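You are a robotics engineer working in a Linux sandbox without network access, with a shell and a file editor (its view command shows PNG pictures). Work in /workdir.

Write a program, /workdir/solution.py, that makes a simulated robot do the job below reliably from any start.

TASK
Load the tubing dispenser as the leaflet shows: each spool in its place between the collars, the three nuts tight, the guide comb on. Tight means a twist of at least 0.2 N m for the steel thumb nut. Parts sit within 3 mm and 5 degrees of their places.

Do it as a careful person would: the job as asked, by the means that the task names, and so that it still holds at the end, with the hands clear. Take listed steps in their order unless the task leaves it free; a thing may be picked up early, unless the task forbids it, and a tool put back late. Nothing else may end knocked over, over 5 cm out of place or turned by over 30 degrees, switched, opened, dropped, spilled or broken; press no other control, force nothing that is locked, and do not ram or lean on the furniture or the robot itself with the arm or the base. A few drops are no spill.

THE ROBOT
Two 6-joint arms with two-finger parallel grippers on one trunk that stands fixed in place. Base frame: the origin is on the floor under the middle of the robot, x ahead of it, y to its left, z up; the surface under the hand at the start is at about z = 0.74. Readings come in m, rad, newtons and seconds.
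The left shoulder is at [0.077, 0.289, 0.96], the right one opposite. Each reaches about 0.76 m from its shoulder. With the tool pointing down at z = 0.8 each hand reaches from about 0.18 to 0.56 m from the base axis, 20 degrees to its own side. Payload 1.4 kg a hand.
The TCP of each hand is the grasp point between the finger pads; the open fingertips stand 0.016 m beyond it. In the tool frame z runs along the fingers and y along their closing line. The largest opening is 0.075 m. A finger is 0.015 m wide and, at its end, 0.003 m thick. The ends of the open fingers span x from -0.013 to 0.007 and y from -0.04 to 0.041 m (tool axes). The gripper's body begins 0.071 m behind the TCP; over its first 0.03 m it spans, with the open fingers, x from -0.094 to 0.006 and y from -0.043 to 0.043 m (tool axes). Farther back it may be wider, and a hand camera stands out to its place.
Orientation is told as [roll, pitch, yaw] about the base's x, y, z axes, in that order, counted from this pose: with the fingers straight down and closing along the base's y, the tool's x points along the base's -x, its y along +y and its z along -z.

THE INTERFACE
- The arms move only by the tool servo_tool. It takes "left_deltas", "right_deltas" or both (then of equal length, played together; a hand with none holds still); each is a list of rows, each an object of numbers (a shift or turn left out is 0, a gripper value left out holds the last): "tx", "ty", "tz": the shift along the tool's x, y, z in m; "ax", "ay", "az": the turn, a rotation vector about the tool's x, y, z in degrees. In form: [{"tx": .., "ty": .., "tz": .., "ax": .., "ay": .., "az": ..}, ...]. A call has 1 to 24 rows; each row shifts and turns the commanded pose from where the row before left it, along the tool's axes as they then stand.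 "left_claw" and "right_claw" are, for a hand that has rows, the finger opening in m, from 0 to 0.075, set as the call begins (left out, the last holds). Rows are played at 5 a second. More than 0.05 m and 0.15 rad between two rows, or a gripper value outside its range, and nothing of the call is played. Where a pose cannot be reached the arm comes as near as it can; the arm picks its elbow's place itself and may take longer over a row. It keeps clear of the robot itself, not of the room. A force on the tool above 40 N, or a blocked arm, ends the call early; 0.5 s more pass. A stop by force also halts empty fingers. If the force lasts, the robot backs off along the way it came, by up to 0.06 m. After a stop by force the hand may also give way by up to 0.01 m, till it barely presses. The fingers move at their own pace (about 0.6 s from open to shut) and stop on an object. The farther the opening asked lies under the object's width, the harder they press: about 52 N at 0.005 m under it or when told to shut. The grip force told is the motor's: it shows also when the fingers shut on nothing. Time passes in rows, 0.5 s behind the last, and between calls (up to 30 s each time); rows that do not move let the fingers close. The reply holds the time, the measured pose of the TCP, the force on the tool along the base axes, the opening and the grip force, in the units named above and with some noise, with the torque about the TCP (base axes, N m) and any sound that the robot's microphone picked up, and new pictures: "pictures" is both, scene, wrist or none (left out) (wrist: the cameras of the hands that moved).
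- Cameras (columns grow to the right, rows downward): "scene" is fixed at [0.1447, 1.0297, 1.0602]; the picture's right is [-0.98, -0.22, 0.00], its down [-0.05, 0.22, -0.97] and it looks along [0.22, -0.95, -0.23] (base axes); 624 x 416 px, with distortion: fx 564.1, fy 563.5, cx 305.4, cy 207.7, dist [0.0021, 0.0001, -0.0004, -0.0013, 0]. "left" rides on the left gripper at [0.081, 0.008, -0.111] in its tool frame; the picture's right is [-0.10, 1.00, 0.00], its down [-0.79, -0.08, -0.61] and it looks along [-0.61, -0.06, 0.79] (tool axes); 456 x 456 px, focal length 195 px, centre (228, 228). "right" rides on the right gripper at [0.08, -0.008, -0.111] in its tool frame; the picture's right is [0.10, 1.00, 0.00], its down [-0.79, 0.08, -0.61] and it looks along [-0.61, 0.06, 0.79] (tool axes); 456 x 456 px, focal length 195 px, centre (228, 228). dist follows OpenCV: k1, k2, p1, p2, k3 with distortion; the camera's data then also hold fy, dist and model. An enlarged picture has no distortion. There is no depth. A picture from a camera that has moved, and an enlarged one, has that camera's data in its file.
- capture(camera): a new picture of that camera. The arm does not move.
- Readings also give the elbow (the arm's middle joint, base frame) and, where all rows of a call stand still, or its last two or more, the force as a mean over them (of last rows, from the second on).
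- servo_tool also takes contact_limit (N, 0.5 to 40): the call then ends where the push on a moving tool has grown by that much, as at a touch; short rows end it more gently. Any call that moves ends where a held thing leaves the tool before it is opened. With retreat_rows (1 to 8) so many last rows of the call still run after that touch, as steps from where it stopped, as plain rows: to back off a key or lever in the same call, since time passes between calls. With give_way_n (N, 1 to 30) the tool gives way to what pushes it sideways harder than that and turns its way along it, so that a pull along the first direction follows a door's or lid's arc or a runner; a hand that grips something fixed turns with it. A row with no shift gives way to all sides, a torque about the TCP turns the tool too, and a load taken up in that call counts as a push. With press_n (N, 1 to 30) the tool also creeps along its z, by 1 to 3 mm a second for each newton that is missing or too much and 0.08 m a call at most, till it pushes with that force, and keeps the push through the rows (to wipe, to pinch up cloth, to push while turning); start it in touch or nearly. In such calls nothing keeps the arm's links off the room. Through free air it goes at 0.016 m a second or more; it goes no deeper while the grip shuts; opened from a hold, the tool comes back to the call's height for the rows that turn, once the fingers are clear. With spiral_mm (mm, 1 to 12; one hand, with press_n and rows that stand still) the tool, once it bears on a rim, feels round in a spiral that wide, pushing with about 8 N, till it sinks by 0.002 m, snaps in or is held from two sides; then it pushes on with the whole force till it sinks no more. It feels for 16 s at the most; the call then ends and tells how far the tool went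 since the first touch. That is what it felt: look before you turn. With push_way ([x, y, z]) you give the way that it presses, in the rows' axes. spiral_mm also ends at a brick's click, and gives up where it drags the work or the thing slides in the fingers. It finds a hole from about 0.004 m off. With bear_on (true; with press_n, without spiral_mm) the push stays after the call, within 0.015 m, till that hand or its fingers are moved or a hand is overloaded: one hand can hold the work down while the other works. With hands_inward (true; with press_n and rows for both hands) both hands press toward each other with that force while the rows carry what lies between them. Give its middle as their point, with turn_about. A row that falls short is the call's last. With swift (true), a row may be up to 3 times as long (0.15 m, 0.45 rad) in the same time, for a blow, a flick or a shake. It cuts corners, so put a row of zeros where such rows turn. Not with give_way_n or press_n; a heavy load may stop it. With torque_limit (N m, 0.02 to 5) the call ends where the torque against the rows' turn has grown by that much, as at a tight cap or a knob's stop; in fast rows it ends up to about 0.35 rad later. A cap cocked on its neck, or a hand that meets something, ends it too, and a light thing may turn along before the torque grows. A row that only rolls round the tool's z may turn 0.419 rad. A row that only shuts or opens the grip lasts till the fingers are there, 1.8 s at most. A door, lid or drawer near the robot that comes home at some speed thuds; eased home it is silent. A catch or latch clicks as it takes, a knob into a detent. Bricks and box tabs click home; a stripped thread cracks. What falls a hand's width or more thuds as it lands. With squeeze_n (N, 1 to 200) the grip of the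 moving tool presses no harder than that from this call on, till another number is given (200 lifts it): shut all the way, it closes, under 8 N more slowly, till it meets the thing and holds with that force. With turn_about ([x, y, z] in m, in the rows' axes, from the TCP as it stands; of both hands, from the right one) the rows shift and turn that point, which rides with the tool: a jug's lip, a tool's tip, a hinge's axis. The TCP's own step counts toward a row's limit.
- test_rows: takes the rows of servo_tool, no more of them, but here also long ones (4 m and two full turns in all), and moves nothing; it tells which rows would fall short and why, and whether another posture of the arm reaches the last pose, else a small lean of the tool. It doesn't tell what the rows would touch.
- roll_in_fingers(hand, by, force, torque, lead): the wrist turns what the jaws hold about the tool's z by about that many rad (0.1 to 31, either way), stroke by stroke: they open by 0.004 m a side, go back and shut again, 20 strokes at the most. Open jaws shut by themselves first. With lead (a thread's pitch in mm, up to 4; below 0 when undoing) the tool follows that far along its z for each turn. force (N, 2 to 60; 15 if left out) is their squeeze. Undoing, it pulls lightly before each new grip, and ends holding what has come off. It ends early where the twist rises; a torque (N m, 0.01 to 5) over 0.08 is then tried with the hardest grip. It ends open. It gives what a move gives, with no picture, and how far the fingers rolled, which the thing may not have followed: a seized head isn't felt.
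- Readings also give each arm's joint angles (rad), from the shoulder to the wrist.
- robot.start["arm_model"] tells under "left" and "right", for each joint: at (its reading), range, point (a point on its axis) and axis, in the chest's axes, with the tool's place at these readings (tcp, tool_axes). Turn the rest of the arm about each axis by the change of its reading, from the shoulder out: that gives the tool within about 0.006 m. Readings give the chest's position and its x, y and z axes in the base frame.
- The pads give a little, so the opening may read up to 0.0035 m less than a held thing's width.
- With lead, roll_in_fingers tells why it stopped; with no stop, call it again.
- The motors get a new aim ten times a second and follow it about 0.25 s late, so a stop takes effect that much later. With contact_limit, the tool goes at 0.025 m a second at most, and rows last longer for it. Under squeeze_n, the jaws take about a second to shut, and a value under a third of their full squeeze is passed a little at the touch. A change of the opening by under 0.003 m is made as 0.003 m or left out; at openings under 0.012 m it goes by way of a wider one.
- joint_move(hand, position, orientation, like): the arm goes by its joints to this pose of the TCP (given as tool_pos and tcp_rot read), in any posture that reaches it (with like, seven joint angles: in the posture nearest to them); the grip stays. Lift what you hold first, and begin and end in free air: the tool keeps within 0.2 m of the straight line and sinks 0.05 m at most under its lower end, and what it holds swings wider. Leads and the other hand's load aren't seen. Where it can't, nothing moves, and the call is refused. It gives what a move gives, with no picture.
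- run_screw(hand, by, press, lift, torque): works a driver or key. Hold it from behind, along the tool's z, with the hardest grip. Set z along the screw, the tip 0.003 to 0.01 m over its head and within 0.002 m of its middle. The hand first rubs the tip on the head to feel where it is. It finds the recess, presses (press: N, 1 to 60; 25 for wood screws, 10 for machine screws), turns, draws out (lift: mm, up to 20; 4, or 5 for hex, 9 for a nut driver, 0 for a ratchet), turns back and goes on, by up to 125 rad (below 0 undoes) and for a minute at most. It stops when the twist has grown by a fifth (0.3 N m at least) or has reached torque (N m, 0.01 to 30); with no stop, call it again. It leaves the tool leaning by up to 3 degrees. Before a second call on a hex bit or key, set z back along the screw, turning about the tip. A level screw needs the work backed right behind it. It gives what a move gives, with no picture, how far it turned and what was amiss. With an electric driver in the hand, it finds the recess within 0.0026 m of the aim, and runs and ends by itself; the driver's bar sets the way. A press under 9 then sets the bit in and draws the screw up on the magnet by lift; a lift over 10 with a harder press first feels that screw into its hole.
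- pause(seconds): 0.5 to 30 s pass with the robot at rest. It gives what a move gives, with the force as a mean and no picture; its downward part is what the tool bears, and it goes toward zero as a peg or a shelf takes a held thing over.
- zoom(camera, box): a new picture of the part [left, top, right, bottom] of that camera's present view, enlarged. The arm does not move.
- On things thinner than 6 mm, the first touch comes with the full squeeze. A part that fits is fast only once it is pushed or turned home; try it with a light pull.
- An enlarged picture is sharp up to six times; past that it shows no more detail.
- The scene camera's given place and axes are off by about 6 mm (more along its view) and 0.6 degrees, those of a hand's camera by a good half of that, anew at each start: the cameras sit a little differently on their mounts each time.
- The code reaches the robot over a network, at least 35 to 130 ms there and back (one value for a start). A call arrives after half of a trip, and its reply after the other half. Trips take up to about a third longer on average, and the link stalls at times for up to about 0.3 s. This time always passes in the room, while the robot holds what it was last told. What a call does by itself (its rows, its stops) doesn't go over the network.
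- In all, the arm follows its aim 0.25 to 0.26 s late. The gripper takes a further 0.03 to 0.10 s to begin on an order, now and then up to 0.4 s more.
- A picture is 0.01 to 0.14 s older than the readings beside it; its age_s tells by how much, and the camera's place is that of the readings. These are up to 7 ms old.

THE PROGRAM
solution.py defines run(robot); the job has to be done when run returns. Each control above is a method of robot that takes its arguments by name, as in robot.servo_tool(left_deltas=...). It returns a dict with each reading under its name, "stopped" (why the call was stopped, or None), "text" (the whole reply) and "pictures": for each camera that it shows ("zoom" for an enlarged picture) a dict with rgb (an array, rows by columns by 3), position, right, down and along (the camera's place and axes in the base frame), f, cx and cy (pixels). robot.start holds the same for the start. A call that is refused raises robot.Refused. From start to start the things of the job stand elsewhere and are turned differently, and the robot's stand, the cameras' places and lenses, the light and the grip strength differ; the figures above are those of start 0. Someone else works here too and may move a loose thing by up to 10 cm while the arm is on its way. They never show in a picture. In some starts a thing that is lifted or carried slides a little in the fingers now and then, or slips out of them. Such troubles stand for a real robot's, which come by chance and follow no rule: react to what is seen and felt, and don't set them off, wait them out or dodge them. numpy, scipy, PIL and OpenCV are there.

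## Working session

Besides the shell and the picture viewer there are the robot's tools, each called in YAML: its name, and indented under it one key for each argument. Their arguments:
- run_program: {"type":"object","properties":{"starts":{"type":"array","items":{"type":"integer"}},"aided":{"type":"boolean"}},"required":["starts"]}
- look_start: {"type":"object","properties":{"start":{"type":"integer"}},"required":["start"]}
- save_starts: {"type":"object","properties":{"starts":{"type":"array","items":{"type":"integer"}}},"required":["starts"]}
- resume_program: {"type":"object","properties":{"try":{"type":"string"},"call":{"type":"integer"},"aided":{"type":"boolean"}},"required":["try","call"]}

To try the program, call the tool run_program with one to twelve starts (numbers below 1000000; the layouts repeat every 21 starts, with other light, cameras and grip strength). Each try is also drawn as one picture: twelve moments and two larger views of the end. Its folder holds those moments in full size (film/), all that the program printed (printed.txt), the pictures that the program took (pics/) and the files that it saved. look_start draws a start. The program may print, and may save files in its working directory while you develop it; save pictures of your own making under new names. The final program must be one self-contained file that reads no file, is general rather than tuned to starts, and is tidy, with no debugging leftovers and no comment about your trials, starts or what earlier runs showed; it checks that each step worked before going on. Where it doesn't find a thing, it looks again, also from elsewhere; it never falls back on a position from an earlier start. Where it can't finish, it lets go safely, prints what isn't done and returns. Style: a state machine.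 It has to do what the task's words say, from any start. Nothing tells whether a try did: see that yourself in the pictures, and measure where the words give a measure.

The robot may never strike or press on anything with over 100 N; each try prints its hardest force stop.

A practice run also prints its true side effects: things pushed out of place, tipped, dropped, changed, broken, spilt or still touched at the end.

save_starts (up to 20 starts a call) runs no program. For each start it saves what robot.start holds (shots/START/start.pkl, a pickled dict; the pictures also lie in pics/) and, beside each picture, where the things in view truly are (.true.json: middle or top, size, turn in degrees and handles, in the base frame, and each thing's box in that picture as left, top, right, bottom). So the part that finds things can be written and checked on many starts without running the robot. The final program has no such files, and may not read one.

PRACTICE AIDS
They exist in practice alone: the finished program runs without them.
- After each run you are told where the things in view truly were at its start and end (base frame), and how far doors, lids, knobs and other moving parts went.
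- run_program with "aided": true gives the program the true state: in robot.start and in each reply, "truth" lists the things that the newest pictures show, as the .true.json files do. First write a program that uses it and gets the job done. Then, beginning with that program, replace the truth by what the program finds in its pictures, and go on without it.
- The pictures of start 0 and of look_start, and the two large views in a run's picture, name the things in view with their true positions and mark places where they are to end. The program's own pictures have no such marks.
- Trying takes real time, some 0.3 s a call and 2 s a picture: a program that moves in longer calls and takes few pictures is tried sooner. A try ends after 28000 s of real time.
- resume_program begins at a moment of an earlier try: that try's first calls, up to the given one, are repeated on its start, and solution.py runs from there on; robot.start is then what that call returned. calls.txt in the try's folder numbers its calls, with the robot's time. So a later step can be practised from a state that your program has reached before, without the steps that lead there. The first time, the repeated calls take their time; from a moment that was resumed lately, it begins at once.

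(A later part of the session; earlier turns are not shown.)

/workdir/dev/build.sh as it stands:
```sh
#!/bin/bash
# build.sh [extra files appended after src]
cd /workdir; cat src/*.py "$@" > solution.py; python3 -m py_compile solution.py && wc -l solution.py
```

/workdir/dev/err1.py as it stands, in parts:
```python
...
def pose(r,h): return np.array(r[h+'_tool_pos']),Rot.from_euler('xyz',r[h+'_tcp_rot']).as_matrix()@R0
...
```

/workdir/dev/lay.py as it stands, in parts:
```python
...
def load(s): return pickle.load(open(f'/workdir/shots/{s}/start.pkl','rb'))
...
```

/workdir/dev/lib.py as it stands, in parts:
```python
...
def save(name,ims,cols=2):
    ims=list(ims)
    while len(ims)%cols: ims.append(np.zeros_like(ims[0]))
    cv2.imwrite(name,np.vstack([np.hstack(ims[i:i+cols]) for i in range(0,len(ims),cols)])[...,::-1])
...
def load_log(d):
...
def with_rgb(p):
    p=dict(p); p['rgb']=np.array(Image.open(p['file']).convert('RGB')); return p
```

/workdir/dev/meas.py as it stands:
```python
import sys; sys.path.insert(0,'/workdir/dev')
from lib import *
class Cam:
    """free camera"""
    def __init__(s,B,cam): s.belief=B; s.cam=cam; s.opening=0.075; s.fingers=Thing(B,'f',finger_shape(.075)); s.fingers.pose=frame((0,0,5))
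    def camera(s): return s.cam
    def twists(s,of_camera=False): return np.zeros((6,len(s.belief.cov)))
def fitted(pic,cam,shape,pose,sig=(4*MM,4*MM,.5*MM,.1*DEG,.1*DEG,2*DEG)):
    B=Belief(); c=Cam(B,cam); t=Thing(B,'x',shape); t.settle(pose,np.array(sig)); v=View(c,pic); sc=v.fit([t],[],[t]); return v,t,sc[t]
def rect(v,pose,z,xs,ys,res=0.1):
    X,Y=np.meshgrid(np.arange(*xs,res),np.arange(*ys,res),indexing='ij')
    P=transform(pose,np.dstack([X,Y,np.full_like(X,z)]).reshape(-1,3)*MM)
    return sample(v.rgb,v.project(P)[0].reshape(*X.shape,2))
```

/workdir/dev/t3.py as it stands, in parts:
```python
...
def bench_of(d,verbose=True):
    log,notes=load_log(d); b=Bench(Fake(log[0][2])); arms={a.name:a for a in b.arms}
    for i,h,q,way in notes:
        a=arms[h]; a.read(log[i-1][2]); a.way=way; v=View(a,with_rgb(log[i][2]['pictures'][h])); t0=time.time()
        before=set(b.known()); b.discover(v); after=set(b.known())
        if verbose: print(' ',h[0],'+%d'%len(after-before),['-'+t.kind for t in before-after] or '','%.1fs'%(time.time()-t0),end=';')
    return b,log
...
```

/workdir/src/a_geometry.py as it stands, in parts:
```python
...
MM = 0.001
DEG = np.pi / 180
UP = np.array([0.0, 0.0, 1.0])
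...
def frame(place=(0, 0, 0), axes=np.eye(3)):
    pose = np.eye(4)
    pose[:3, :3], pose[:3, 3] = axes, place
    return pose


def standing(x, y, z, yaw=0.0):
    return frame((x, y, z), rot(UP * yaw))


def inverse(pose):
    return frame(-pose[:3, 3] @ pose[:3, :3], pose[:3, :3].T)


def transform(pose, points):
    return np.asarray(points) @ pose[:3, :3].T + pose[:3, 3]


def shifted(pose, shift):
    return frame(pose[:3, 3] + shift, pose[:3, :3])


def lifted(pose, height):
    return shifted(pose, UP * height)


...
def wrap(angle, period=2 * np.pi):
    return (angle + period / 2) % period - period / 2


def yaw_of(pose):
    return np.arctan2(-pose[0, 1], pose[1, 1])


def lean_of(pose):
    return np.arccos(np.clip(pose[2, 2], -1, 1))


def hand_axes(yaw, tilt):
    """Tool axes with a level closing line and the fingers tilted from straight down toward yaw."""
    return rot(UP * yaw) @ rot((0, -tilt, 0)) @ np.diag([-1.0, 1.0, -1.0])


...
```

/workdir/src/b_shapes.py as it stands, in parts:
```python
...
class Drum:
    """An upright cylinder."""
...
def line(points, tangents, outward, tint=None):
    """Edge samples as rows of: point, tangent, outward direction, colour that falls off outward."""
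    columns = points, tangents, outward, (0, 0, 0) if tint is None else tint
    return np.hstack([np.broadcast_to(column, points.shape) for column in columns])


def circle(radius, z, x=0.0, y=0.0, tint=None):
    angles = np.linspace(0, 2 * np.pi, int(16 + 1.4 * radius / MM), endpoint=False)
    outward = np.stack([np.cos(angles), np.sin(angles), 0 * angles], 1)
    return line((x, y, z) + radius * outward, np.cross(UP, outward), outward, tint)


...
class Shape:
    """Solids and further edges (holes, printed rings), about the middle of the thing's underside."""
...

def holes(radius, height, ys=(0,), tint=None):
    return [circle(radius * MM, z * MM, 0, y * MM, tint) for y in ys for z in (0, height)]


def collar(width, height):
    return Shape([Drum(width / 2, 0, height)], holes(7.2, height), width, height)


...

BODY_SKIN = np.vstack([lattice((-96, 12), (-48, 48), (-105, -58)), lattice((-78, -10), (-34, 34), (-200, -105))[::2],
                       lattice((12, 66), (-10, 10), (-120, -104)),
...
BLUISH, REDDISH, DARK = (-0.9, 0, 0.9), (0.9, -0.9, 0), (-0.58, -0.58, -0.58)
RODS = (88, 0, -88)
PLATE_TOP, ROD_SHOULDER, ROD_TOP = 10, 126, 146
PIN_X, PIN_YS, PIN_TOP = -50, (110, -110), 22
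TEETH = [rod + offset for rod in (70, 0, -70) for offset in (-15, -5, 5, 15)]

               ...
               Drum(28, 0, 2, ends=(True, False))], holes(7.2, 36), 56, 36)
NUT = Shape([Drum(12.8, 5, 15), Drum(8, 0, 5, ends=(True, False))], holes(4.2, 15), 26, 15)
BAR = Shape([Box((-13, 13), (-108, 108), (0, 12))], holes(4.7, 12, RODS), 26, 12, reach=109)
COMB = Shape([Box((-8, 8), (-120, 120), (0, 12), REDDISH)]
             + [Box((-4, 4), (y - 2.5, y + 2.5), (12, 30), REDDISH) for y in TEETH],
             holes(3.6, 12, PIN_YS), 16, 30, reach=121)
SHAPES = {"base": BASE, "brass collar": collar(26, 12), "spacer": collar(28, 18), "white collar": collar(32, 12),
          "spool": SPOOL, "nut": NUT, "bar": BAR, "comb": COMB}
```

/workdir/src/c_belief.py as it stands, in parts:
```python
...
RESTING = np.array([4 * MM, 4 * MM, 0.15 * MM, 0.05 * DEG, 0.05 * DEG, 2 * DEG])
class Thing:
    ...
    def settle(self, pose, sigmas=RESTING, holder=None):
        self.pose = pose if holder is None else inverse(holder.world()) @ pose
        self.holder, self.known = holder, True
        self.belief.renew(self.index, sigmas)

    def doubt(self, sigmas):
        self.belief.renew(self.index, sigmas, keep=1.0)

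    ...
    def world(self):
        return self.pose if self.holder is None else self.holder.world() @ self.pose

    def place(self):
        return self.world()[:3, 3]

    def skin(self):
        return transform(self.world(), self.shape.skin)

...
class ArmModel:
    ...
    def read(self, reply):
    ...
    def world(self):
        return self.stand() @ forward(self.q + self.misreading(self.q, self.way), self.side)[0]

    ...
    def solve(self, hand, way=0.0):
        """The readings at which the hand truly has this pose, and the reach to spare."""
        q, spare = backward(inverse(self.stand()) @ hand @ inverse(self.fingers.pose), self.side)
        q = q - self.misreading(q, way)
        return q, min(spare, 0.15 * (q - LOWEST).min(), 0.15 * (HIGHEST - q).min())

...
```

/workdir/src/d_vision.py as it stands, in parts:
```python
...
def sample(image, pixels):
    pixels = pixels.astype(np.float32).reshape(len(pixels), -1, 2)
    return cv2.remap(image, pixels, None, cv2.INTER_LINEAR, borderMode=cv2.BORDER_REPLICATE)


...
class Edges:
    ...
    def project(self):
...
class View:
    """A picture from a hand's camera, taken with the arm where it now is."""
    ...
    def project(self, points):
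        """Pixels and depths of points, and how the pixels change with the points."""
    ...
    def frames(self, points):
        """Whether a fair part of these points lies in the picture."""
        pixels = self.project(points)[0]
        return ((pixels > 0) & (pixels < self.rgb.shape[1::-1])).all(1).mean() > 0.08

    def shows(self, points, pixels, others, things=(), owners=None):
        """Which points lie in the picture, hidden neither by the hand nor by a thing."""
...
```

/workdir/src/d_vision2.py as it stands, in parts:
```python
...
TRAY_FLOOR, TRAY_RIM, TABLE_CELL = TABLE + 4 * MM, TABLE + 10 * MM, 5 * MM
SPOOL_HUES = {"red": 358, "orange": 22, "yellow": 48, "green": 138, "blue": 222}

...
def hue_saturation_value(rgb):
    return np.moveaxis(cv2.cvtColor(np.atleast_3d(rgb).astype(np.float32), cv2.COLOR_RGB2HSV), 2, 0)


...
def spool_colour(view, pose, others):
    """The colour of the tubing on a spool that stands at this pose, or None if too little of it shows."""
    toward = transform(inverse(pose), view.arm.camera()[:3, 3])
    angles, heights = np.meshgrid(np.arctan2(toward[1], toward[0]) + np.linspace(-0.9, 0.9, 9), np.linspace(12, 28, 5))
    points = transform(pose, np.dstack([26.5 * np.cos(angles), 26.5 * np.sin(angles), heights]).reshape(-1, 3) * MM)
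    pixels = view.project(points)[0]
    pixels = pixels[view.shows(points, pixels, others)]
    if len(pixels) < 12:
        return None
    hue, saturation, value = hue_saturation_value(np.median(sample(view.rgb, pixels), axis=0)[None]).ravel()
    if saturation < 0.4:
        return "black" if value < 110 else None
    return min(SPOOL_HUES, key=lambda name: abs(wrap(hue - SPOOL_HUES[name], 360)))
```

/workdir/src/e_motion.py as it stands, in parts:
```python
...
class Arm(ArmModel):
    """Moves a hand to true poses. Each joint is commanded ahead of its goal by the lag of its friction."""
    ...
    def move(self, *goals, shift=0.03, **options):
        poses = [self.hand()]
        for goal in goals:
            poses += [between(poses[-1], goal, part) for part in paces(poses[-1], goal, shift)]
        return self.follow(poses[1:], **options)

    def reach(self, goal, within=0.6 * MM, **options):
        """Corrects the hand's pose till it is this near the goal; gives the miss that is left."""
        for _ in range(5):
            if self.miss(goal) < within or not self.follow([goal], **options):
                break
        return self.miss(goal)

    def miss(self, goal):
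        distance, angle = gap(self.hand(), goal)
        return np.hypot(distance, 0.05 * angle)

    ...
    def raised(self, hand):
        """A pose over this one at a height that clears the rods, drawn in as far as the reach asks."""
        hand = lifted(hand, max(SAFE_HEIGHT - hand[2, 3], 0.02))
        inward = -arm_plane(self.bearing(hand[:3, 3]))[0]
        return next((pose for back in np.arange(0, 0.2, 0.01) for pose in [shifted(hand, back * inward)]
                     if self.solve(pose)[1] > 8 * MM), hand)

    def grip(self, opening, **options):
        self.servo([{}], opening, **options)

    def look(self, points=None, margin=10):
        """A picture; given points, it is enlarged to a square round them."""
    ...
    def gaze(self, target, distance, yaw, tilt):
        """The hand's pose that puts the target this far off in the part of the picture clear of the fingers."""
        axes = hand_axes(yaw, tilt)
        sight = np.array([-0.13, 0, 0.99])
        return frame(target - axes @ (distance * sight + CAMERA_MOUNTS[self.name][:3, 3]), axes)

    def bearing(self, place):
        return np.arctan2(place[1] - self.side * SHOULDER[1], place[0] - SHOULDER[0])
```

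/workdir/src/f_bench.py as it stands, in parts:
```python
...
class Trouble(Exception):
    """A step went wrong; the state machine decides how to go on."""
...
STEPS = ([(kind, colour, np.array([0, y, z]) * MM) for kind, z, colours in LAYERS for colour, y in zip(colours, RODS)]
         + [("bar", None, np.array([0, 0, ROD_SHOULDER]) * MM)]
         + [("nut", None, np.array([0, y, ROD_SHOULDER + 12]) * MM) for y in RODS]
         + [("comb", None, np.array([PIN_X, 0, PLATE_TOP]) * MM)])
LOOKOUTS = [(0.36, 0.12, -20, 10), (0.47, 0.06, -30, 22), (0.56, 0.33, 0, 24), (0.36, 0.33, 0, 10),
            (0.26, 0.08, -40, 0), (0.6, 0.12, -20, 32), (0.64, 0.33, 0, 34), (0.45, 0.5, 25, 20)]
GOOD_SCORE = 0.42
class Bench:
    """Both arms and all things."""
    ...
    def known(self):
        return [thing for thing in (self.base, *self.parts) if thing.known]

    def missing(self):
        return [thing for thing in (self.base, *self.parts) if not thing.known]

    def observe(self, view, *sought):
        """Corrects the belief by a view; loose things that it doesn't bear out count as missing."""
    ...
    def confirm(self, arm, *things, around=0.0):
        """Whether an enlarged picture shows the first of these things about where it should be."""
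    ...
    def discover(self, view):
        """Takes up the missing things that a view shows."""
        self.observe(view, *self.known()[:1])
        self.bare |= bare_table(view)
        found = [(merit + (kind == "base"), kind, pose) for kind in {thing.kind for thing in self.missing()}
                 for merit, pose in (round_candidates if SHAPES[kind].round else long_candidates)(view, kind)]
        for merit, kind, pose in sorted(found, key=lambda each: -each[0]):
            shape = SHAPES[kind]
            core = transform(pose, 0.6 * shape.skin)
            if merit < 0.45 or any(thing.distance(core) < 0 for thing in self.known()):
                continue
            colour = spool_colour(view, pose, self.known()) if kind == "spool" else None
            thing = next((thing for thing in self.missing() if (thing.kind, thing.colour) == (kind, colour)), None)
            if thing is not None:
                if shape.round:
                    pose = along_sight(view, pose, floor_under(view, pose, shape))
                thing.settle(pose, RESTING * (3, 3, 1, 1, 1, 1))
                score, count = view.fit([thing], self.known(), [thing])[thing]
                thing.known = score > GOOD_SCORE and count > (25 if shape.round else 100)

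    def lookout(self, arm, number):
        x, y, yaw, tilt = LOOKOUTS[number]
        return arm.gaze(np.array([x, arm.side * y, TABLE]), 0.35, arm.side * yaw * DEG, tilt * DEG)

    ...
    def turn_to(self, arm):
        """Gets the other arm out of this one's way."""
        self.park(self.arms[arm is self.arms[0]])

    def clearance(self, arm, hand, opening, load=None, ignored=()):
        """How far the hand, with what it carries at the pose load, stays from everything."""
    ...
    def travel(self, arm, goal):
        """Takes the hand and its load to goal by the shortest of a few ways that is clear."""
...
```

View /workdir/tmp/a.png

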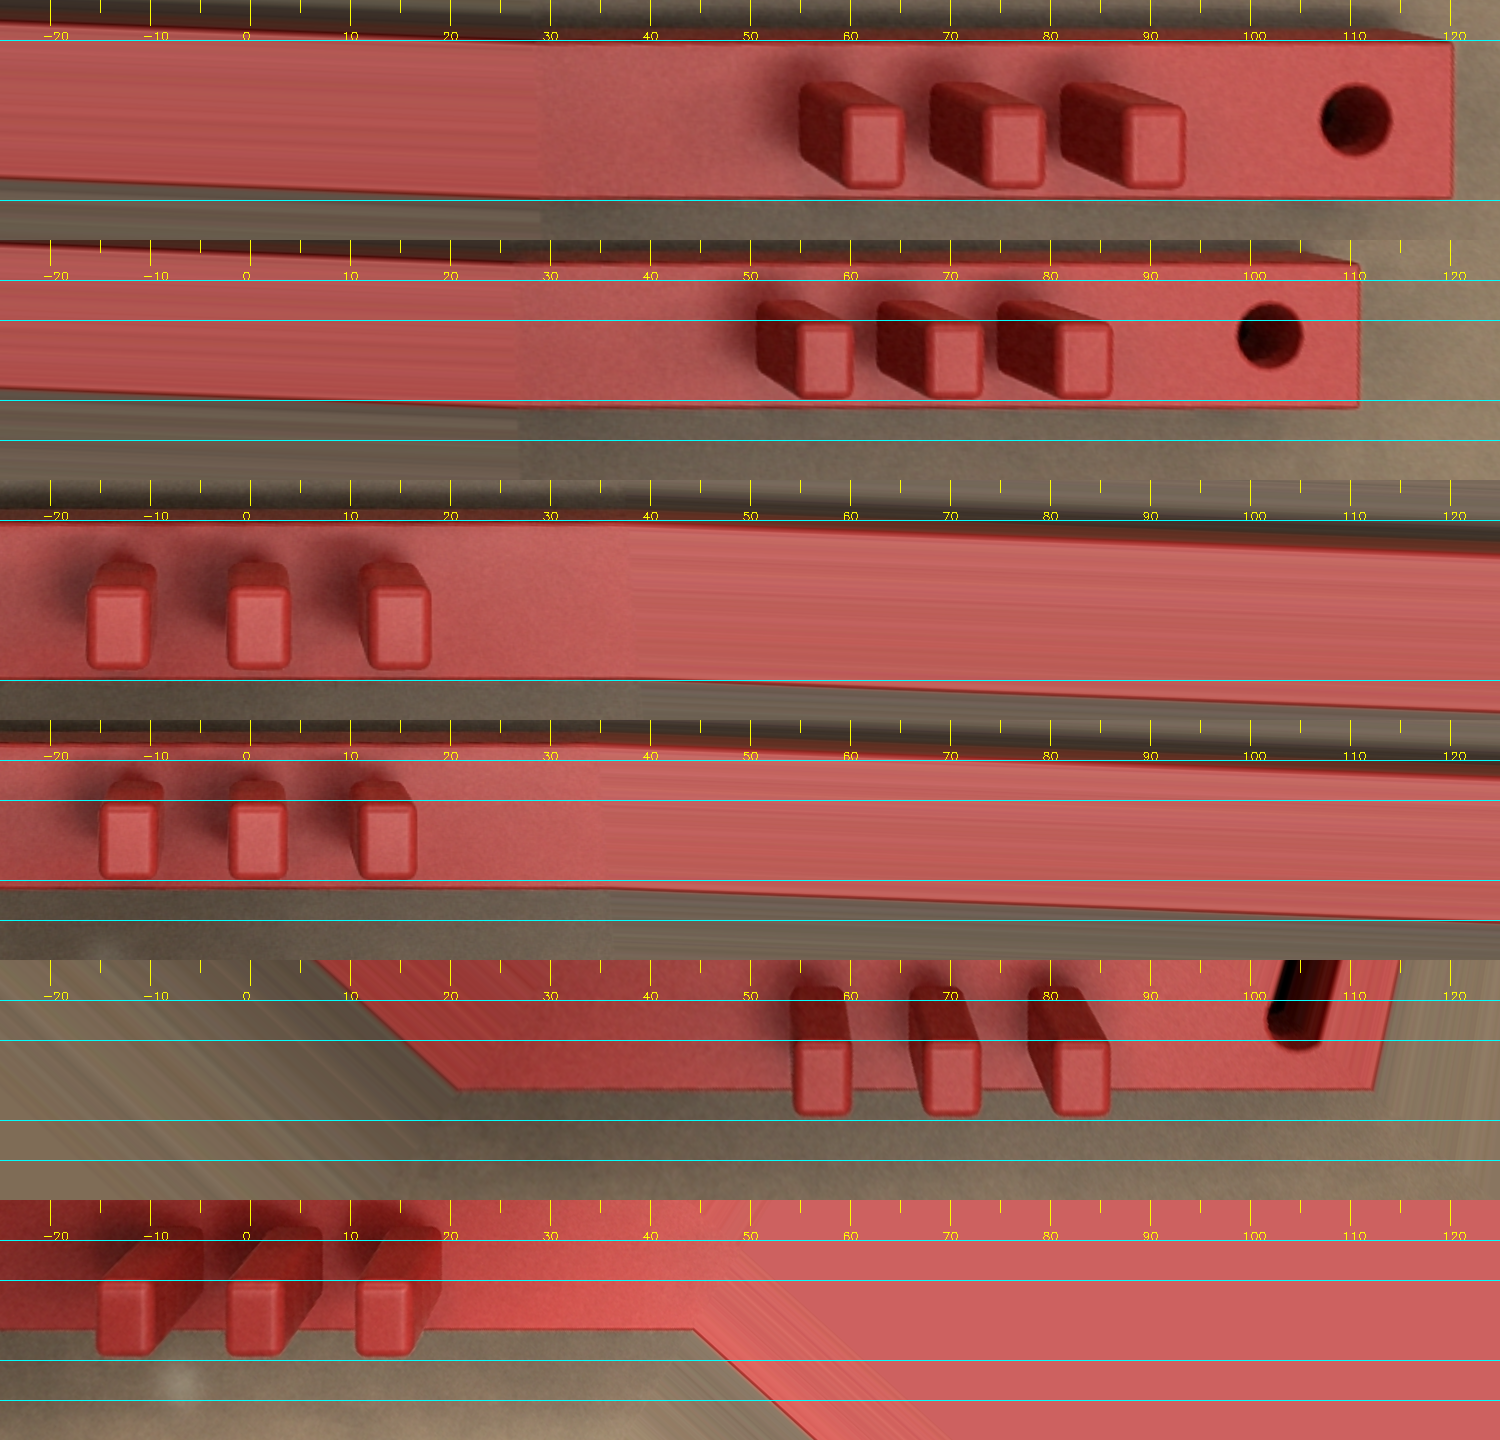

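```bash
cd /workdir && python3 - <<'E'
import sys; sys.path.insert(0,'/workdir/dev')
from meas import *
log,notes=load_log('runs/011_start13')
pics=[with_rgb(log[n[0]][2]['pictures']['zoom']) for n in notes]
def radial(v,pose,z,rmax,y=0,half=None):
    an=np.linspace(0,2*np.pi,180,endpoint=False); rs=np.arange(2,rmax,0.05)
    A,R=np.meshgrid(an,rs,indexing='ij')
    P=transform(pose,np.dstack([R*np.cos(A),y+R*np.sin(A),0*A+z]).reshape(-1,3)*MM)
    im=sample(v.rgb.astype(np.float32),v.project(P)[0].reshape(*A.shape,2))
    g=np.linalg.norm(np.gradient(im,axis=1),axis=2).mean(0); g=cv2.GaussianBlur(g[None],(0,0),1)[0]
    return [(round(float(rs[i]),2),round(float(g[i]),1)) for i in range(1,len(g)-1) if g[i]>g[i-1] and g[i]>=g[i+1] and g[i]>0.12*g.max()]
out=[]
nut=Shape([Drum(12.4,0,15,ends=(False,True))],[circle(4.3*MM,15*MM)],26,15)
for i in (7,8):
    v,t,sc=fitted(pics[i],notes[i][1],nut,notes[i][2],(4*MM,4*MM,.05*MM,.05*DEG,.05*DEG,2*DEG)); print('nut',sc,t.place()*1e3,radial(v,t.world(),15,15))
    out+=[rect(v,t.world(),15,(-20,20),(-20,20)),rect(v,t.world(),0,(-20,20),(-20,20))]
w=Shape([Drum(16,0,12,ends=(False,False))],[circle(8*MM,12*MM),circle(15.3*MM,12*MM)],32,12)
v,t,sc=fitted(pics[9],notes[9][1],w,notes[9][2],(4*MM,4*MM,.05*MM,.05*DEG,.05*DEG,2*DEG)); print('white',sc,radial(v,t.world(),12,18),radial(v,t.world(),10.5,18),radial(v,t.world(),1.5,18))
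out+=[rect(v,t.world(),12,(-20,20),(-20,20)),rect(v,t.world(),0,(-20,20),(-20,20))]
v,t,sc=fitted(pics[6],notes[6][1],BAR,notes[6][2],(4*MM,4*MM,.05*MM,.05*DEG,.05*DEG,2*DEG)); print('bar',sc,radial(v,t.world(),12,10,88))
out+=[rect(v,t.world(),12,(-20,20),(70,110)),rect(v,t.world(),0,(-20,20),(70,110))]
for k,im in enumerate(out):
    im=out[k]=im.copy()
    for x in range(0,400,50): cv2.line(im,(x,195),(x,205),(255,255,0),1); cv2.line(im,(195,x),(205,x),(255,255,0),1)
save('tmp/a.png',out,4)
E
```

```text
nut (np.float64(0.574464056735507), np.int64(67)) [ 567.08 -240.69  743.88] [(4.35, 23.0), (12.6, 15.1)]
nut (np.float64(0.8756519649971489), np.int64(67)) [ 562.03 -240.52  743.88] [(4.35, 30.3), (12.5, 12.1)]
white (np.float64(0.8372815827064573), np.int64(72)) [(3.3, 3.8), (6.2, 13.7), (6.85, 15.1), (8.1, 11.2), (15.4, 12.3), (16.1, 23.1)] [(6.55, 41.0), (15.95, 18.2), (16.35, 16.3)] [(4.2, 7.8), (4.8, 3.9), (5.35, 5.0), (5.7, 3.5), (5.9, 3.5), (6.1, 3.3), (6.55, 8.9), (7.15, 2.5), (7.5, 2.5), (8.05, 2.3), (8.7, 2.5), (9.15, 2.9), (9.55, 4.3), (11.5, 1.1), (11.7, 1.2), (13.0, 1.5), (13.35, 1.2), (13.95, 5.5), (14.6, 2.7), (15.0, 2.4), (15.5, 2.3), (16.2, 7.6), (16.75, 2.8), (17.35, 2.6)]
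bar (np.float64(0.9660223543028856), np.int64(69)) [(4.6, 32.2), (4.8, 31.6)]
```

View /workdir/tmp/a.png

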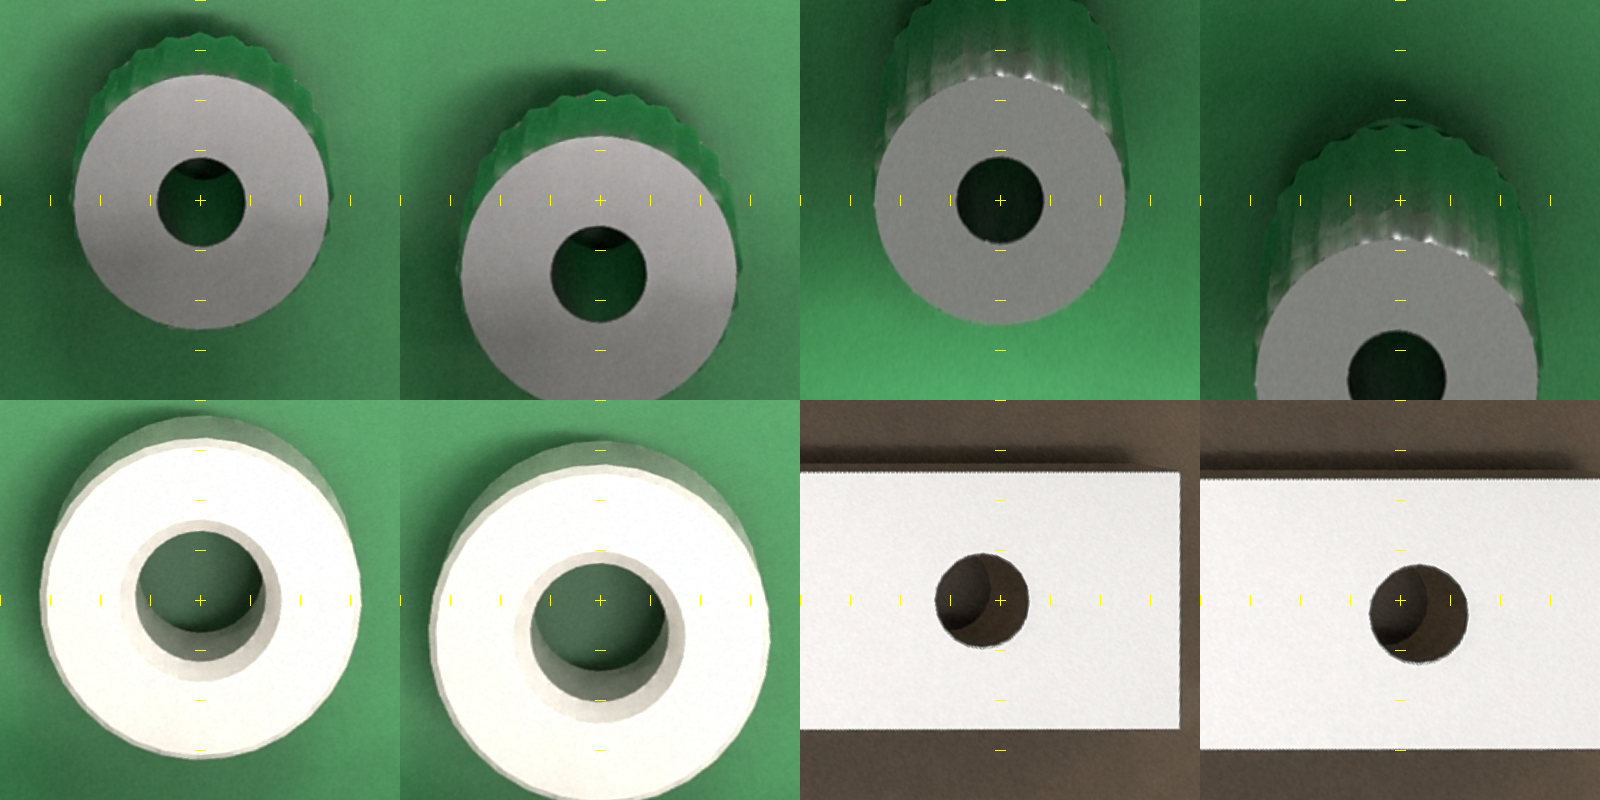

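```bash
cd /workdir && python3 - <<'E'
def sub(path, old, new, count=1):
    s=open(path).read(); assert old in s, (path, old); open(path,'w').write(s.replace(old,new,count))
p='src/b_shapes.py'
sub(p,'''    return Shape([Drum(width / 2, 0, height)], holes(7.2, height), width, height)''',
'''    return Shape([Drum(width / 2, 0.7, height - 0.7)], holes(8, height) + holes(width / 2 - 0.7, height), width, height)''')
sub(p,'TEETH = [rod + offset for rod in (70, 0, -70) for offset in (-15, -5, 5, 15)]','TEETH = [group + offset for group in (70, 0, -70) for offset in (-13, 0, 13)]')
sub(p,'NUT = Shape([Drum(12.8, 5, 15), Drum(8, 0, 5, ends=(True, False))], holes(4.2, 15), 26, 15)',
'NUT = Shape([Drum(12.5, 5, 15, ends=(False, True)), Drum(8, 0, 5, ends=(False, False))], holes(4.35, 15), 26, 15)')
sub(p,'(y - 2.5, y + 2.5), (12, 30), REDDISH)','(y - 2.9, y + 2.9), (12, 30))')
sub(p,'''def holes(radius, height, ys=(0,), tint=None):
    return [circle(radius * MM, z * MM, 0, y * MM, tint)''','''def holes(radius, height, ys=(0,)):
    return [circle(radius * MM, z * MM, 0, y * MM)''')
sub(p,'def circle(radius, z, x=0.0, y=0.0, tint=None):','def circle(radius, z, x=0.0, y=0.0):')
sub(p,'np.cross(UP, outward), outward, tint)','np.cross(UP, outward), outward)')
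E
cat > dev/t4.py <<'E'
import sys; sys.path.insert(0,'/workdir/dev')
import lib, t3
from lib import *
orig=lib.spool_colour
def sc(view,pose,others):
    toward = transform(inverse(pose), view.arm.camera()[:3, 3])
    angles, heights = np.meshgrid(np.arctan2(toward[1], toward[0]) + np.linspace(-0.9, 0.9, 9), np.linspace(12, 28, 5))
    points = transform(pose, np.dstack([26.5 * np.cos(angles), 26.5 * np.sin(angles), heights]).reshape(-1, 3) * MM)
    pixels = view.project(points)[0]; pixels = pixels[view.shows(points, pixels, others)]
    r=orig(view,pose,others)
    if len(pixels)>=12:
        m=np.median(sample(view.rgb, pixels), axis=0)[None]; L.append((r,m.ravel(),hue_saturation_value(m).ravel(),pose[:2,3]))
    return r
lib.spool_colour=sc
for d in sys.argv[1:]:
    L=[]; b,log=t3.bench_of(d,False); print(d,[(t.kind,t.colour) for t in b.missing()])
    for l in L:
        if l[0] in ('black',None,'green'): print('   ',*l)
E
python3 dev/t4.py runs/009_start16 runs/010_start{0,2,4} | cut -c1-200
```

```text
runs/009_start16 []
    green [42. 81. 49.] [130.77   0.48  81.  ] [0.49 0.39]
    black [37. 36. 36.] [ 0.    0.03 37.  ] [0.57 0.39]
runs/010_start0 [('spool', 'green'), ('comb', None)]
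    black [38. 40. 41.] [200.     0.07  41.  ] [0.35 0.42]
    black [56. 85. 62.] [132.41   0.34  85.  ] [0.26 0.43]
runs/010_start2 []
    green [52.  89.5 59. ] [131.2    0.42  89.5 ] [0.42 0.35]
    black [50. 48. 47.] [20.    0.06 50.  ] [0.51 0.36]
runs/010_start4 [('spool', 'green')]
    black [37. 56. 34.] [111.82   0.39  56.  ] [0.36 0.38]
    black [52.5 40.  36.5] [13.12  0.3  52.5 ] [0.44 0.35]
    black [35.  31.  31.5] [352.5    0.11  35.  ] [0.43 0.37]
    black [22. 24. 25.] [200.     0.12  25.  ] [0.42 0.37]
```

```bash
cd /workdir && python3 - <<'E'
def sub(path, old, new, count=1):
    s=open(path).read(); assert old in s, (path, old); open(path,'w').write(s.replace(old,new,count))
p='src/d_vision2.py'
s=open(p).read(); a=s.index('    hue, saturation, value = hue_saturation_value(np.median')
s=s[:a]+'''    hue, saturation, value = hue_saturation_value(sample(view.rgb, pixels))
    shares = {name: np.mean((np.abs(wrap(hue - wanted, 360)) < within) & (saturation > 0.25))
              for name, (wanted, within) in SPOOL_HUES.items()}
    shares["black"] = np.mean((saturation < 0.25) & (value < 110))
    return next((name for name, share in shares.items() if share > 0.6), None)


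def bar_holes_show(view, pose):
    """Whether two of the three holes of a bar at this pose stand out from its face."""
    holes_and_face = [sample(view.rgb, view.project(transform(pose, [(0, (y + beside) * MM, BAR.height) for y in RODS]))[0])
                      for beside in (0, 11, -11)]
    hole, *face = np.array(holes_and_face, float).mean(axis=(2, 3))
    return np.count_nonzero(hole < 0.85 * np.min(face, axis=0)) >= 2


'''
s=s.replace('SPOOL_HUES = {"red": 358, "orange": 22, "yellow": 48, "green": 138, "blue": 222}','SPOOL_HUES = {"red": (351, 20), "orange": (23, 12), "yellow": (52, 17), "green": (130, 40), "blue": (222, 35)}')
open(p,'w').write(s)
sub('src/f_bench.py','''                thing.known = score > GOOD_SCORE and count > (25 if shape.round else 100)''',
'''                thing.known = (score > GOOD_SCORE and count > (25 if shape.round else 100)
                               and (kind != "bar" or bar_holes_show(view, thing.world())))''')
sub('src/d_vision.py','''        """Whether a fair part of these points lies in the picture."""
        pixels = self.project(points)[0]
        return ((pixels > 0) & (pixels < self.rgb.shape[1::-1])).all(1).mean() > 0.08''',
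'''        """Whether a fair part of these points lies in the picture, and they don't look too small."""
        pixels, depths, _ = self.project(points)
        inside = ((pixels > 0) & (pixels < self.rgb.shape[1::-1])).all(1)
        return inside.mean() > 0.08 and depths.mean() < 2.1 * MM * self.f''')
E
python3 dev/t3.py runs/009_start16 runs/010_start* 2>&1 | grep -v '^  [rl] +' | sed -e "s/('nut', None, \[[^]]*\]),* *//g" | cut -c1-250
```

```text
 runs/009_start16 missing []
  unmatched [('comb', None, [0.415, 0.048, 0.74])]
 runs/010_start0 missing [('comb', None)]
  unmatched []
 runs/010_start19 missing [('spool', 'green')]
  unmatched [('comb', None, [0.295, 0.1, 0.74])]
 runs/010_start2 missing []
  unmatched []
 runs/010_start4 missing []
  unmatched [('white collar', None, [0.46, -0.388, 0.744]), ('comb', None, [0.282, -0.006, 0.74])]
 runs/010_start7 missing [('spool', 'green'), ('comb', None)]
  unmatched []
 runs/010_start8 missing []
  unmatched [('comb', None, [0.354, 0.09, 0.74])]
```

```bash
cd /workdir && sed -i 's/lattice((-96, 12), (-48, 48), (-105, -58))/lattice((-96, 12), (-48, 48), (-105, -55))/' src/b_shapes.py && cat > src/g_plan.py <<'E'
# ---------------------------------------------------------------- choosing arm and grasp

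GRIP_POINT = np.array([1, 0, 12]) * MM
HOVER, LEAST_SPARE, LEAST_ROOM = 0.03, 4 * MM, 1.8 * MM


class Grasp:
    """A hand's pose in the frame of a part, the part's width between the pads, and a rating."""

    def __init__(self, width, floor, tilt, yaw=0.0, along=0.0, merit=0.0):
        axes = hand_axes(yaw * DEG, tilt * DEG)
        height = floor + 4 * np.cos(tilt * DEG) + 5 * np.sin(tilt * DEG)
        self.hand = frame(np.array([0, along, height]) * MM - axes @ GRIP_POINT, axes)
        self.width, self.merit = width * MM, merit - 0.006 * abs(tilt - 25)
        self.opening = min(self.width + 0.02, 0.075)


def grasps_of(part):
    if part.kind == "bar":
        return [Grasp(26, 2.5, tilt, 90, along, -0.004 * abs(along)) for tilt in range(0, 50, 8) for along in (0, -30, 30)]
    if part.kind == "comb":
        return [Grasp(32, 14.5, tilt) for tilt in range(10, 60, 5)]
    floor = {"spool": 7, "nut": 4}.get(part.kind, 2.7)
    return [Grasp(part.shape.width / MM, floor, tilt) for tilt in range(10, 62, 4)]


def alike(part, pose, arm):
    """The poses in which a part stands the same way as at this one."""
    turns = (arm.bearing(pose[:3, 3]) - yaw_of(pose) + np.arange(-50, 51, 10) * DEG) if part.shape.round else (0, np.pi)
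    return [pose @ standing(0, 0, 0, turn) for turn in turns]


class Plan:
    """An arm takes a part that is thought of as standing at source with a grasp, and sets it at goal."""

    def __init__(self, merit, arm, part, grasp, source, goal):
        self.merit, self.arm, self.part, self.grasp, self.source, self.goal = merit, arm, part, grasp, source, goal


class Planner:
    def __init__(self, bench):
        self.bench = bench

    def rise(self, part, pose):
        """How far a part must be lifted from this pose to be free."""
        x, y, z = transform(inverse(self.bench.base.world()), pose[:3, 3])
        on_rod = abs(x) < 0.01 and min(abs(y - rod * MM) for rod in RODS) < 0.01
        return max(ROD_TOP * MM + 0.014 - z, 0.02) if on_rod else HOVER

    def shortfall(self, arm, part, pose, grasp):
        """How far above this pose the hand must stop to stay clear; only what is on a rod can be let go there."""
        hand, rise = pose @ grasp.hand, self.rise(part, pose)
        for height in np.arange(0, max(rise - 0.06, 1e-6), 4 * MM):
            if self.bench.clearance(arm, lifted(hand, height), grasp.opening, ignored=[part]) > LEAST_ROOM:
                return height
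        return None

    def station(self, arm, part, pose, grasp):
        """The rating and the pose of the part with which the hand best works at this place."""
        rated = []
        for each in alike(part, pose, arm):
            hand = each @ grasp.hand
            (q, low), (_, high) = arm.solve(hand), arm.solve(lifted(hand, self.rise(part, pose)))
            if min(low, high) > LEAST_SPARE:
                rated.append((min(low, high, 0.03) / 0.03 - 0.2 * abs(q[5]) - 0.2 * abs(q[4] - np.pi / 2), each))
        for merit, each in sorted(rated, key=lambda pair: -pair[0]):
            if self.shortfall(arm, part, each, grasp) is not None:
                return merit, each
        return None

    def direct(self, part, source, goal):
        """The best plan that takes a part from source to goal in one grasp, or None."""
        plans = []
        for arm in self.bench.arms:
            for grasp in grasps_of(part):
                start = self.station(arm, part, source, grasp)
                end = start and self.station(arm, part, goal, grasp)
                if end:
                    plans.append(Plan(min(start[0], end[0]) + grasp.merit, arm, part, grasp, start[1], end[1]))
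        return max(plans, key=lambda plan: plan.merit, default=None)


E
cat > src/h_job.py <<'E'
# ---------------------------------------------------------------- the state machine

IN_HAND = np.array([0.7 * MM, 0.3 * MM, 0.7 * MM, 0.5 * DEG, 1.5 * DEG, 0.7 * DEG])
SLID = np.array([1 * MM, 0.1 * MM, 1 * MM, 0.2 * DEG, 2 * DEG, 0.2 * DEG])
SEATED = np.array([0.4 * MM, 0.4 * MM, 0.7 * MM, 0.3 * DEG, 0.3 * DEG, 0.3 * DEG])


class Job:
    """Each state is a method that gives the next state."""

    def __init__(self, robot):
        self.bench = Bench(robot)
        self.planner = Planner(self.bench)
        self.placed, self.plan = [], None
        self.state = self.search

    def run(self):
        while self.state is not None:
            self.state = self.state()

    def seat(self):
        return self.bench.base.world() @ frame(STEPS[len(self.placed)][2])

    def search(self):
        bench = self.bench
        for numbers in (range(4), range(4, len(LOOKOUTS))):
            for arm in bench.arms:
                if numbers[0] and not bench.missing():
                    break
                bench.turn_to(arm)
                for number in numbers:
                    bench.travel(arm, bench.lookout(arm, number))
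                    bench.discover(arm.look())
        return self.choose

    def choose(self):
        if len(self.placed) == len(STEPS):
            return None
        kind, colour, _ = STEPS[len(self.placed)]
        parts = [part for part in self.bench.known() if (part.kind, part.colour) == (kind, colour) and part not in self.placed]
        plans = [self.planner.direct(part, part.world(), self.seat()) for part in parts]
        self.plan = max(filter(None, plans), key=lambda plan: plan.merit)
        return self.pick

    def pick(self):
        bench, arm, part, grasp = self.bench, self.plan.arm, self.plan.part, self.plan.grasp
        part.pose = part.pose @ standing(0, 0, 0, yaw_of(self.plan.source) - yaw_of(part.world()))
        bench.turn_to(arm)
        bench.travel(arm, lifted(part.world() @ grasp.hand, part.shape.height + 0.012))
        arm.grip(grasp.opening)
        part.doubt(RESTING * (1, 1, 0, 0, 0, 0))
        if not bench.confirm(arm, part, around=0.06):
            raise Trouble(f"the {part.kind} is not where it was")
        arm.move(part.world() @ grasp.hand, shift=0.012)
        bench.confirm(arm, part, around=0.015)
        arm.reach(part.world() @ grasp.hand, 0.9 * MM)
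        arm.grip(grasp.width - 0.008)
        if not -4.5 * MM < arm.opening - grasp.width < 2 * MM:
            raise Trouble(f"the fingers did not get the {part.kind}")
        hand = arm.hand()
        aside = (hand[:3, 3] - transform(part.world(), grasp.hand[:3, 3])) @ hand[:3, 1]
        part.settle(shifted(part.world(), aside * hand[:3, 1]), IN_HAND, arm)
        arm.move(lifted(hand, HOVER), shift=0.012)
        if not bench.confirm(arm, part):
            raise Trouble(f"the {part.kind} is not in the hand")
        return self.place

    def hand_for(self, pose):
        """The hand's pose that gives the part in it this pose."""
        return pose @ inverse(self.plan.part.world()) @ self.plan.arm.hand()

    def place(self):
        bench, arm, part, grasp = self.bench, self.plan.arm, self.plan.part, self.plan.grasp
        turn = standing(0, 0, 0, yaw_of(self.plan.goal) - yaw_of(self.seat()))

        def over(height):
            return self.hand_for(lifted(self.seat() @ turn, height))

        rise = self.planner.rise(part, self.seat())
        bench.travel(arm, over(rise))
        part.doubt(SLID)
        bench.confirm(arm, bench.base)
        tip = self.seat()[:3, 3] + UP * (rise - 0.04)
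        bench.observe(arm.look(np.vstack([part.skin(), tip])), part)
        arm.reach(over(rise - 0.008))
        bench.observe(arm.look(np.vstack([part.skin(), tip])), part)
        arm.reach(over(rise - 0.008))
        low = self.planner.shortfall(arm, part, self.seat() @ turn, grasp) + 0.5 * MM
        for height in (max(rise - 0.04, low), low):
            arm.move(over(height), shift=0.008, free=False)
            REC.note("down", (arm.hand()[:3, 3] - over(height)[:3, 3]) / MM, arm.reply[arm.name + "_force"])
        arm.grip(grasp.opening)
        part.settle(self.seat(), SEATED, bench.base)
        arm.move(lifted(arm.hand(), rise - low + 0.005), shift=0.02)
        return self.check

    def check(self):
        bench, arm, part = self.bench, self.plan.arm, self.plan.part
        place = part.place()
        bench.travel(arm, arm.raised(arm.gaze(place, 0.24, arm.bearing(place), 15 * DEG)))
        bench.confirm(arm, bench.base)
        if not bench.confirm(arm, part, around=0.02):
            raise Trouble(f"the {part.kind} is not in its place")
        self.placed.append(part)
        return self.choose


def run(robot):
    Job(robot).run()
E
cat > dev/rec.py <<'E'

# ---- dev recorder
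import pickle as _pk, traceback as _tb, time as _time, os as _os, sys as _sys, base64 as _b64, zlib as _zl, io as _io
np.set_printoptions(precision=1,suppress=True,linewidth=220)
class Rec:
    def __init__(s,robot):
        s._r=robot; s.start=robot.start; s.Refused=robot.Refused; s.log=[('start',{},s._strip(robot.start))]; s.notes=[]; s.truth=robot.start.get('truth'); s.lines=[]; s.base=0; s.fits=[]; s.chk={}
    def n(s): return s.base+len(s.log)-1
    def note(s,*a):
        s.lines.append('[%d] '%s.n()+' '.join(('%.2f'%x if isinstance(x,float) else str(x)) for x in a))
    def _strip(s,r):
        r=dict(r); r.pop('arm_model',None)
        if 'pictures' in r: r['pictures']={k:{a:b for a,b in p.items() if a!='rgb'} for k,p in r['pictures'].items()}
        return r
    def __getattr__(s,n):
        if n.startswith('__'): raise AttributeError(n)
        f=getattr(s._r,n)
        def g(**kw):
            try: r=f(**kw)
            except s.Refused as e:
                s.log.append((n,kw,str(e))); s.note('REFUSED',str(e)); raise
            s.log.append((n,kw,s._strip(r)))
            if r.get('truth'): s.truth=r['truth']
            if r.get('stopped'): s.note('STOPPED',r['stopped'])
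            for l in r.get('text','').split('\n'):
                if 'sound' in l or 'heard' in l: s.note('SOUND',l)
            return r
        return g
_fit=View.fit
def _fit2(self,things,others,sought=()):
    r=_fit(self,things,others,sought)
    if hasattr(self,'last'):
        e,h=self.last; REC.fits.append((REC.n(),e.pixels.astype(np.float16),(h>0.4)))
    if sought: REC.note('   fit',' '.join('%s %.2f/%d'%(t.kind,*r[t]) for t in r if t in sought),'|',' '.join('%s %.2f/%d'%(t.kind[:5],*r[t]) for t in r if t not in sought and r[t][1] and r[t][0]<0.42))
    return r
View.fit=_fit2
_reach=Arm.reach
def _reach2(self,goal,*a,**k):
    m0=self.miss(goal); n=REC.n(); m=_reach(self,goal,*a,**k); REC.note('   reach %.1f -> %.1f in %d'%(m0*1e3,m*1e3,REC.n()-n)); return m
Arm.reach=_reach2
class _P(_pk.Pickler):
    def persistent_id(s,o):
        if o is REC: return 'robot'
        if isinstance(o,Shape):
            for k,v in SHAPES.items(): 
                if v is o: return 'shape:'+k
        if isinstance(o,type) and globals().get(o.__name__) is o: return 'class:'+o.__name__
class _U(_pk.Unpickler):
    def persistent_load(s,p):
        return REC if p=='robot' else SHAPES[p[6:]] if p.startswith('shape:') else globals()[p[6:]]
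def _dump(job):
    st=job.state; job.state=st.__name__; keep=[a.reply for a in job.bench.arms]
    for a in job.bench.arms: a.reply=REC._strip(a.reply)
    f=_io.BytesIO(); _P(f).dump(job); job.state=st
    for a,k in zip(job.bench.arms,keep): a.reply=k
    return _zl.compress(f.getvalue())
RESUME=None; STOP=lambda job: False; HOOK=None
def run(robot):
    global REC
    REC=Rec(robot); t0=_time.time(); job=None
    try:
        if RESUME:
            REC.base=RESUME[0]; job=_U(_io.BytesIO(_zl.decompress(_b64.b64decode(RESUME[1])))).load(); job.state=getattr(job,job.state)
        else: job=Job(REC)
        if HOOK: HOOK(job)
        while job.state is not None and not STOP(job):
            nm=job.state.__name__; p=job.plan
            REC.note('==',nm,len(job.placed),*((p.part.kind,p.arm.name,'tilt %.0f'%(180-lean_of(p.grasp.hand)/DEG),'merit %.2f'%p.merit) if nm=='pick' else ()))
            if nm in ('choose','tighten','place'): REC.chk[REC.n()]=(nm,len(job.placed),_dump(job))
            job.state=job.step() if hasattr(job,'step') else job.state()
        if job.state is not None: REC.chk[REC.n()]=(job.state.__name__,len(job.placed),_dump(job))
    except Exception: print(_tb.format_exc()[-700:])
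    _pk.dump((REC.log,REC.notes),open('log.pkl','wb')); _pk.dump((REC.base,REC.fits),open('fits.pkl','wb')); _pk.dump(REC.chk,open('chk.pkl','wb')); open('notes.txt','w').write('\n'.join(REC.lines)+'\n')
    print('placed',len(job.placed) if job else 0,'calls',REC.n(),'real %.0f s'%(_time.time()-t0))
E
cat > dev/ov.py <<'E'
# ov.py RUN call call ... : overlays of fits -> tmp/a.png
import sys; sys.path.insert(0,'/workdir/dev')
from lib import *
d='/workdir/runs/'+sys.argv[1]; log,_=load_log(d); base,fits=pickle.load(open(d+'/fits.pkl','rb'))
args=sys.argv[2:]; plain='-p' in args; args=[a for a in args if a!='-p']
calls=[c for a in args for c in (range(int(a.split('-')[0]),int(a.split('-')[1])+1) if '-' in a else [int(a)])]
ims=[]
for c in calls:
    r=log[c-base][2]
    if not isinstance(r,dict): continue
    for k,p in r.get('pictures',{}).items():
        im=cv2.resize(with_rgb(p)['rgb'],(456,456)).copy(); F=[f for f in fits if f[0]==c]
        if F and not plain:
            for (u,v),h in zip(F[-1][1].astype(float),F[-1][2]): cv2.circle(im,(int(u+.5),int(v+.5)),1,(0,255,0) if h else (255,0,255),-1)
        cv2.putText(im,str(c),(4,16),0,0.55,(255,255,0),2); ims.append(im)
save('/workdir/tmp/a.png',ims,min(4,len(ims)))
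E
echo 'STOP=lambda job: len(job.placed)>=4' > dev/x.py; dev/build.sh dev/rec.py dev/x.py
```

```text
1350 solution.py
```

run_program:
  starts: [13]
  aided: true

```text
start 13: the program ran to its end; ended at 174 s after 147 calls; force stops 0; side effects: none; picture: runs/012_start13/film.png
truly, at the start (base frame, m): brass foot collar middle [0.398, -0.138, 0.75], turned -103.0 degrees; brass foot collar middle [0.384, -0.198, 0.75], turned -103.0 degrees; brass foot collar middle [0.371, -0.259, 0.75], turned -103.0 degrees; black tubing spool middle [0.463, 0.379, 0.762], turned -25.0 degrees; red tubing spool middle [0.368, 0.299, 0.762], turned 175.0 degrees; blue tubing spool middle [0.551, 0.372, 0.762], turned 15.0 degrees; black spacer middle [0.459, -0.151, 0.753], turned -103.0 degrees; black spacer middle [0.445, -0.212, 0.753], turned -103.0 degrees; black spacer middle [0.431, -0.272, 0.753], turned -103.0 degrees; yellow tubing spool middle [0.543, 0.284, 0.762], turned -105.0 degrees; green tubing spool middle [0.376, 0.387, 0.762], turned -65.0 degrees; orange tubing spool middle [0.456, 0.292, 0.762], turned -145.0 degrees; white brake collar middle [0.519, -0.165, 0.75], turned -103.0 degrees; white brake collar middle [0.505, -0.226, 0.75], turned -103.0 degrees; white brake collar middle [0.492, -0.286, 0.75], turned -103.0 degrees; top bar middle [0.372, 0.067, 0.746], turned -88.0 degrees
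truly, at the end (base frame, m): brass foot collar middle [0.49, -0.019, 0.758], turned -78.0 degrees; brass foot collar middle [0.49, 0.07, 0.758], turned -70.0 degrees; black tubing spool middle [0.49, 0.158, 0.782], turned -54.0 degrees; red tubing spool middle [0.368, 0.299, 0.762], turned 175.0 degrees; blue tubing spool middle [0.551, 0.372, 0.762], turned 15.0 degrees; black spacer middle [0.459, -0.151, 0.753], turned -103.0 degrees; black spacer middle [0.445, -0.212, 0.753], turned -103.0 degrees; black spacer middle [0.431, -0.272, 0.753], turned -103.0 degrees; yellow tubing spool middle [0.543, 0.284, 0.762], turned -105.0 degrees; green tubing spool middle [0.376, 0.387, 0.762], turned -65.0 degrees; orange tubing spool middle [0.456, 0.292, 0.762], turned -145.0 degrees; white brake collar middle [0.519, -0.165, 0.75], turned -103.0 degrees; white brake collar middle [0.505, -0.226, 0.75], turned -103.0 degrees; white brake collar middle [0.492, -0.286, 0.75], turned -103.0 degrees; top bar middle [0.372, 0.067, 0.746], turned -88.0 degrees; tube guide comb middle [0.294, 0.07, 0.755], turned -103.0 degrees
placed 4 calls 147 real 148 s
```

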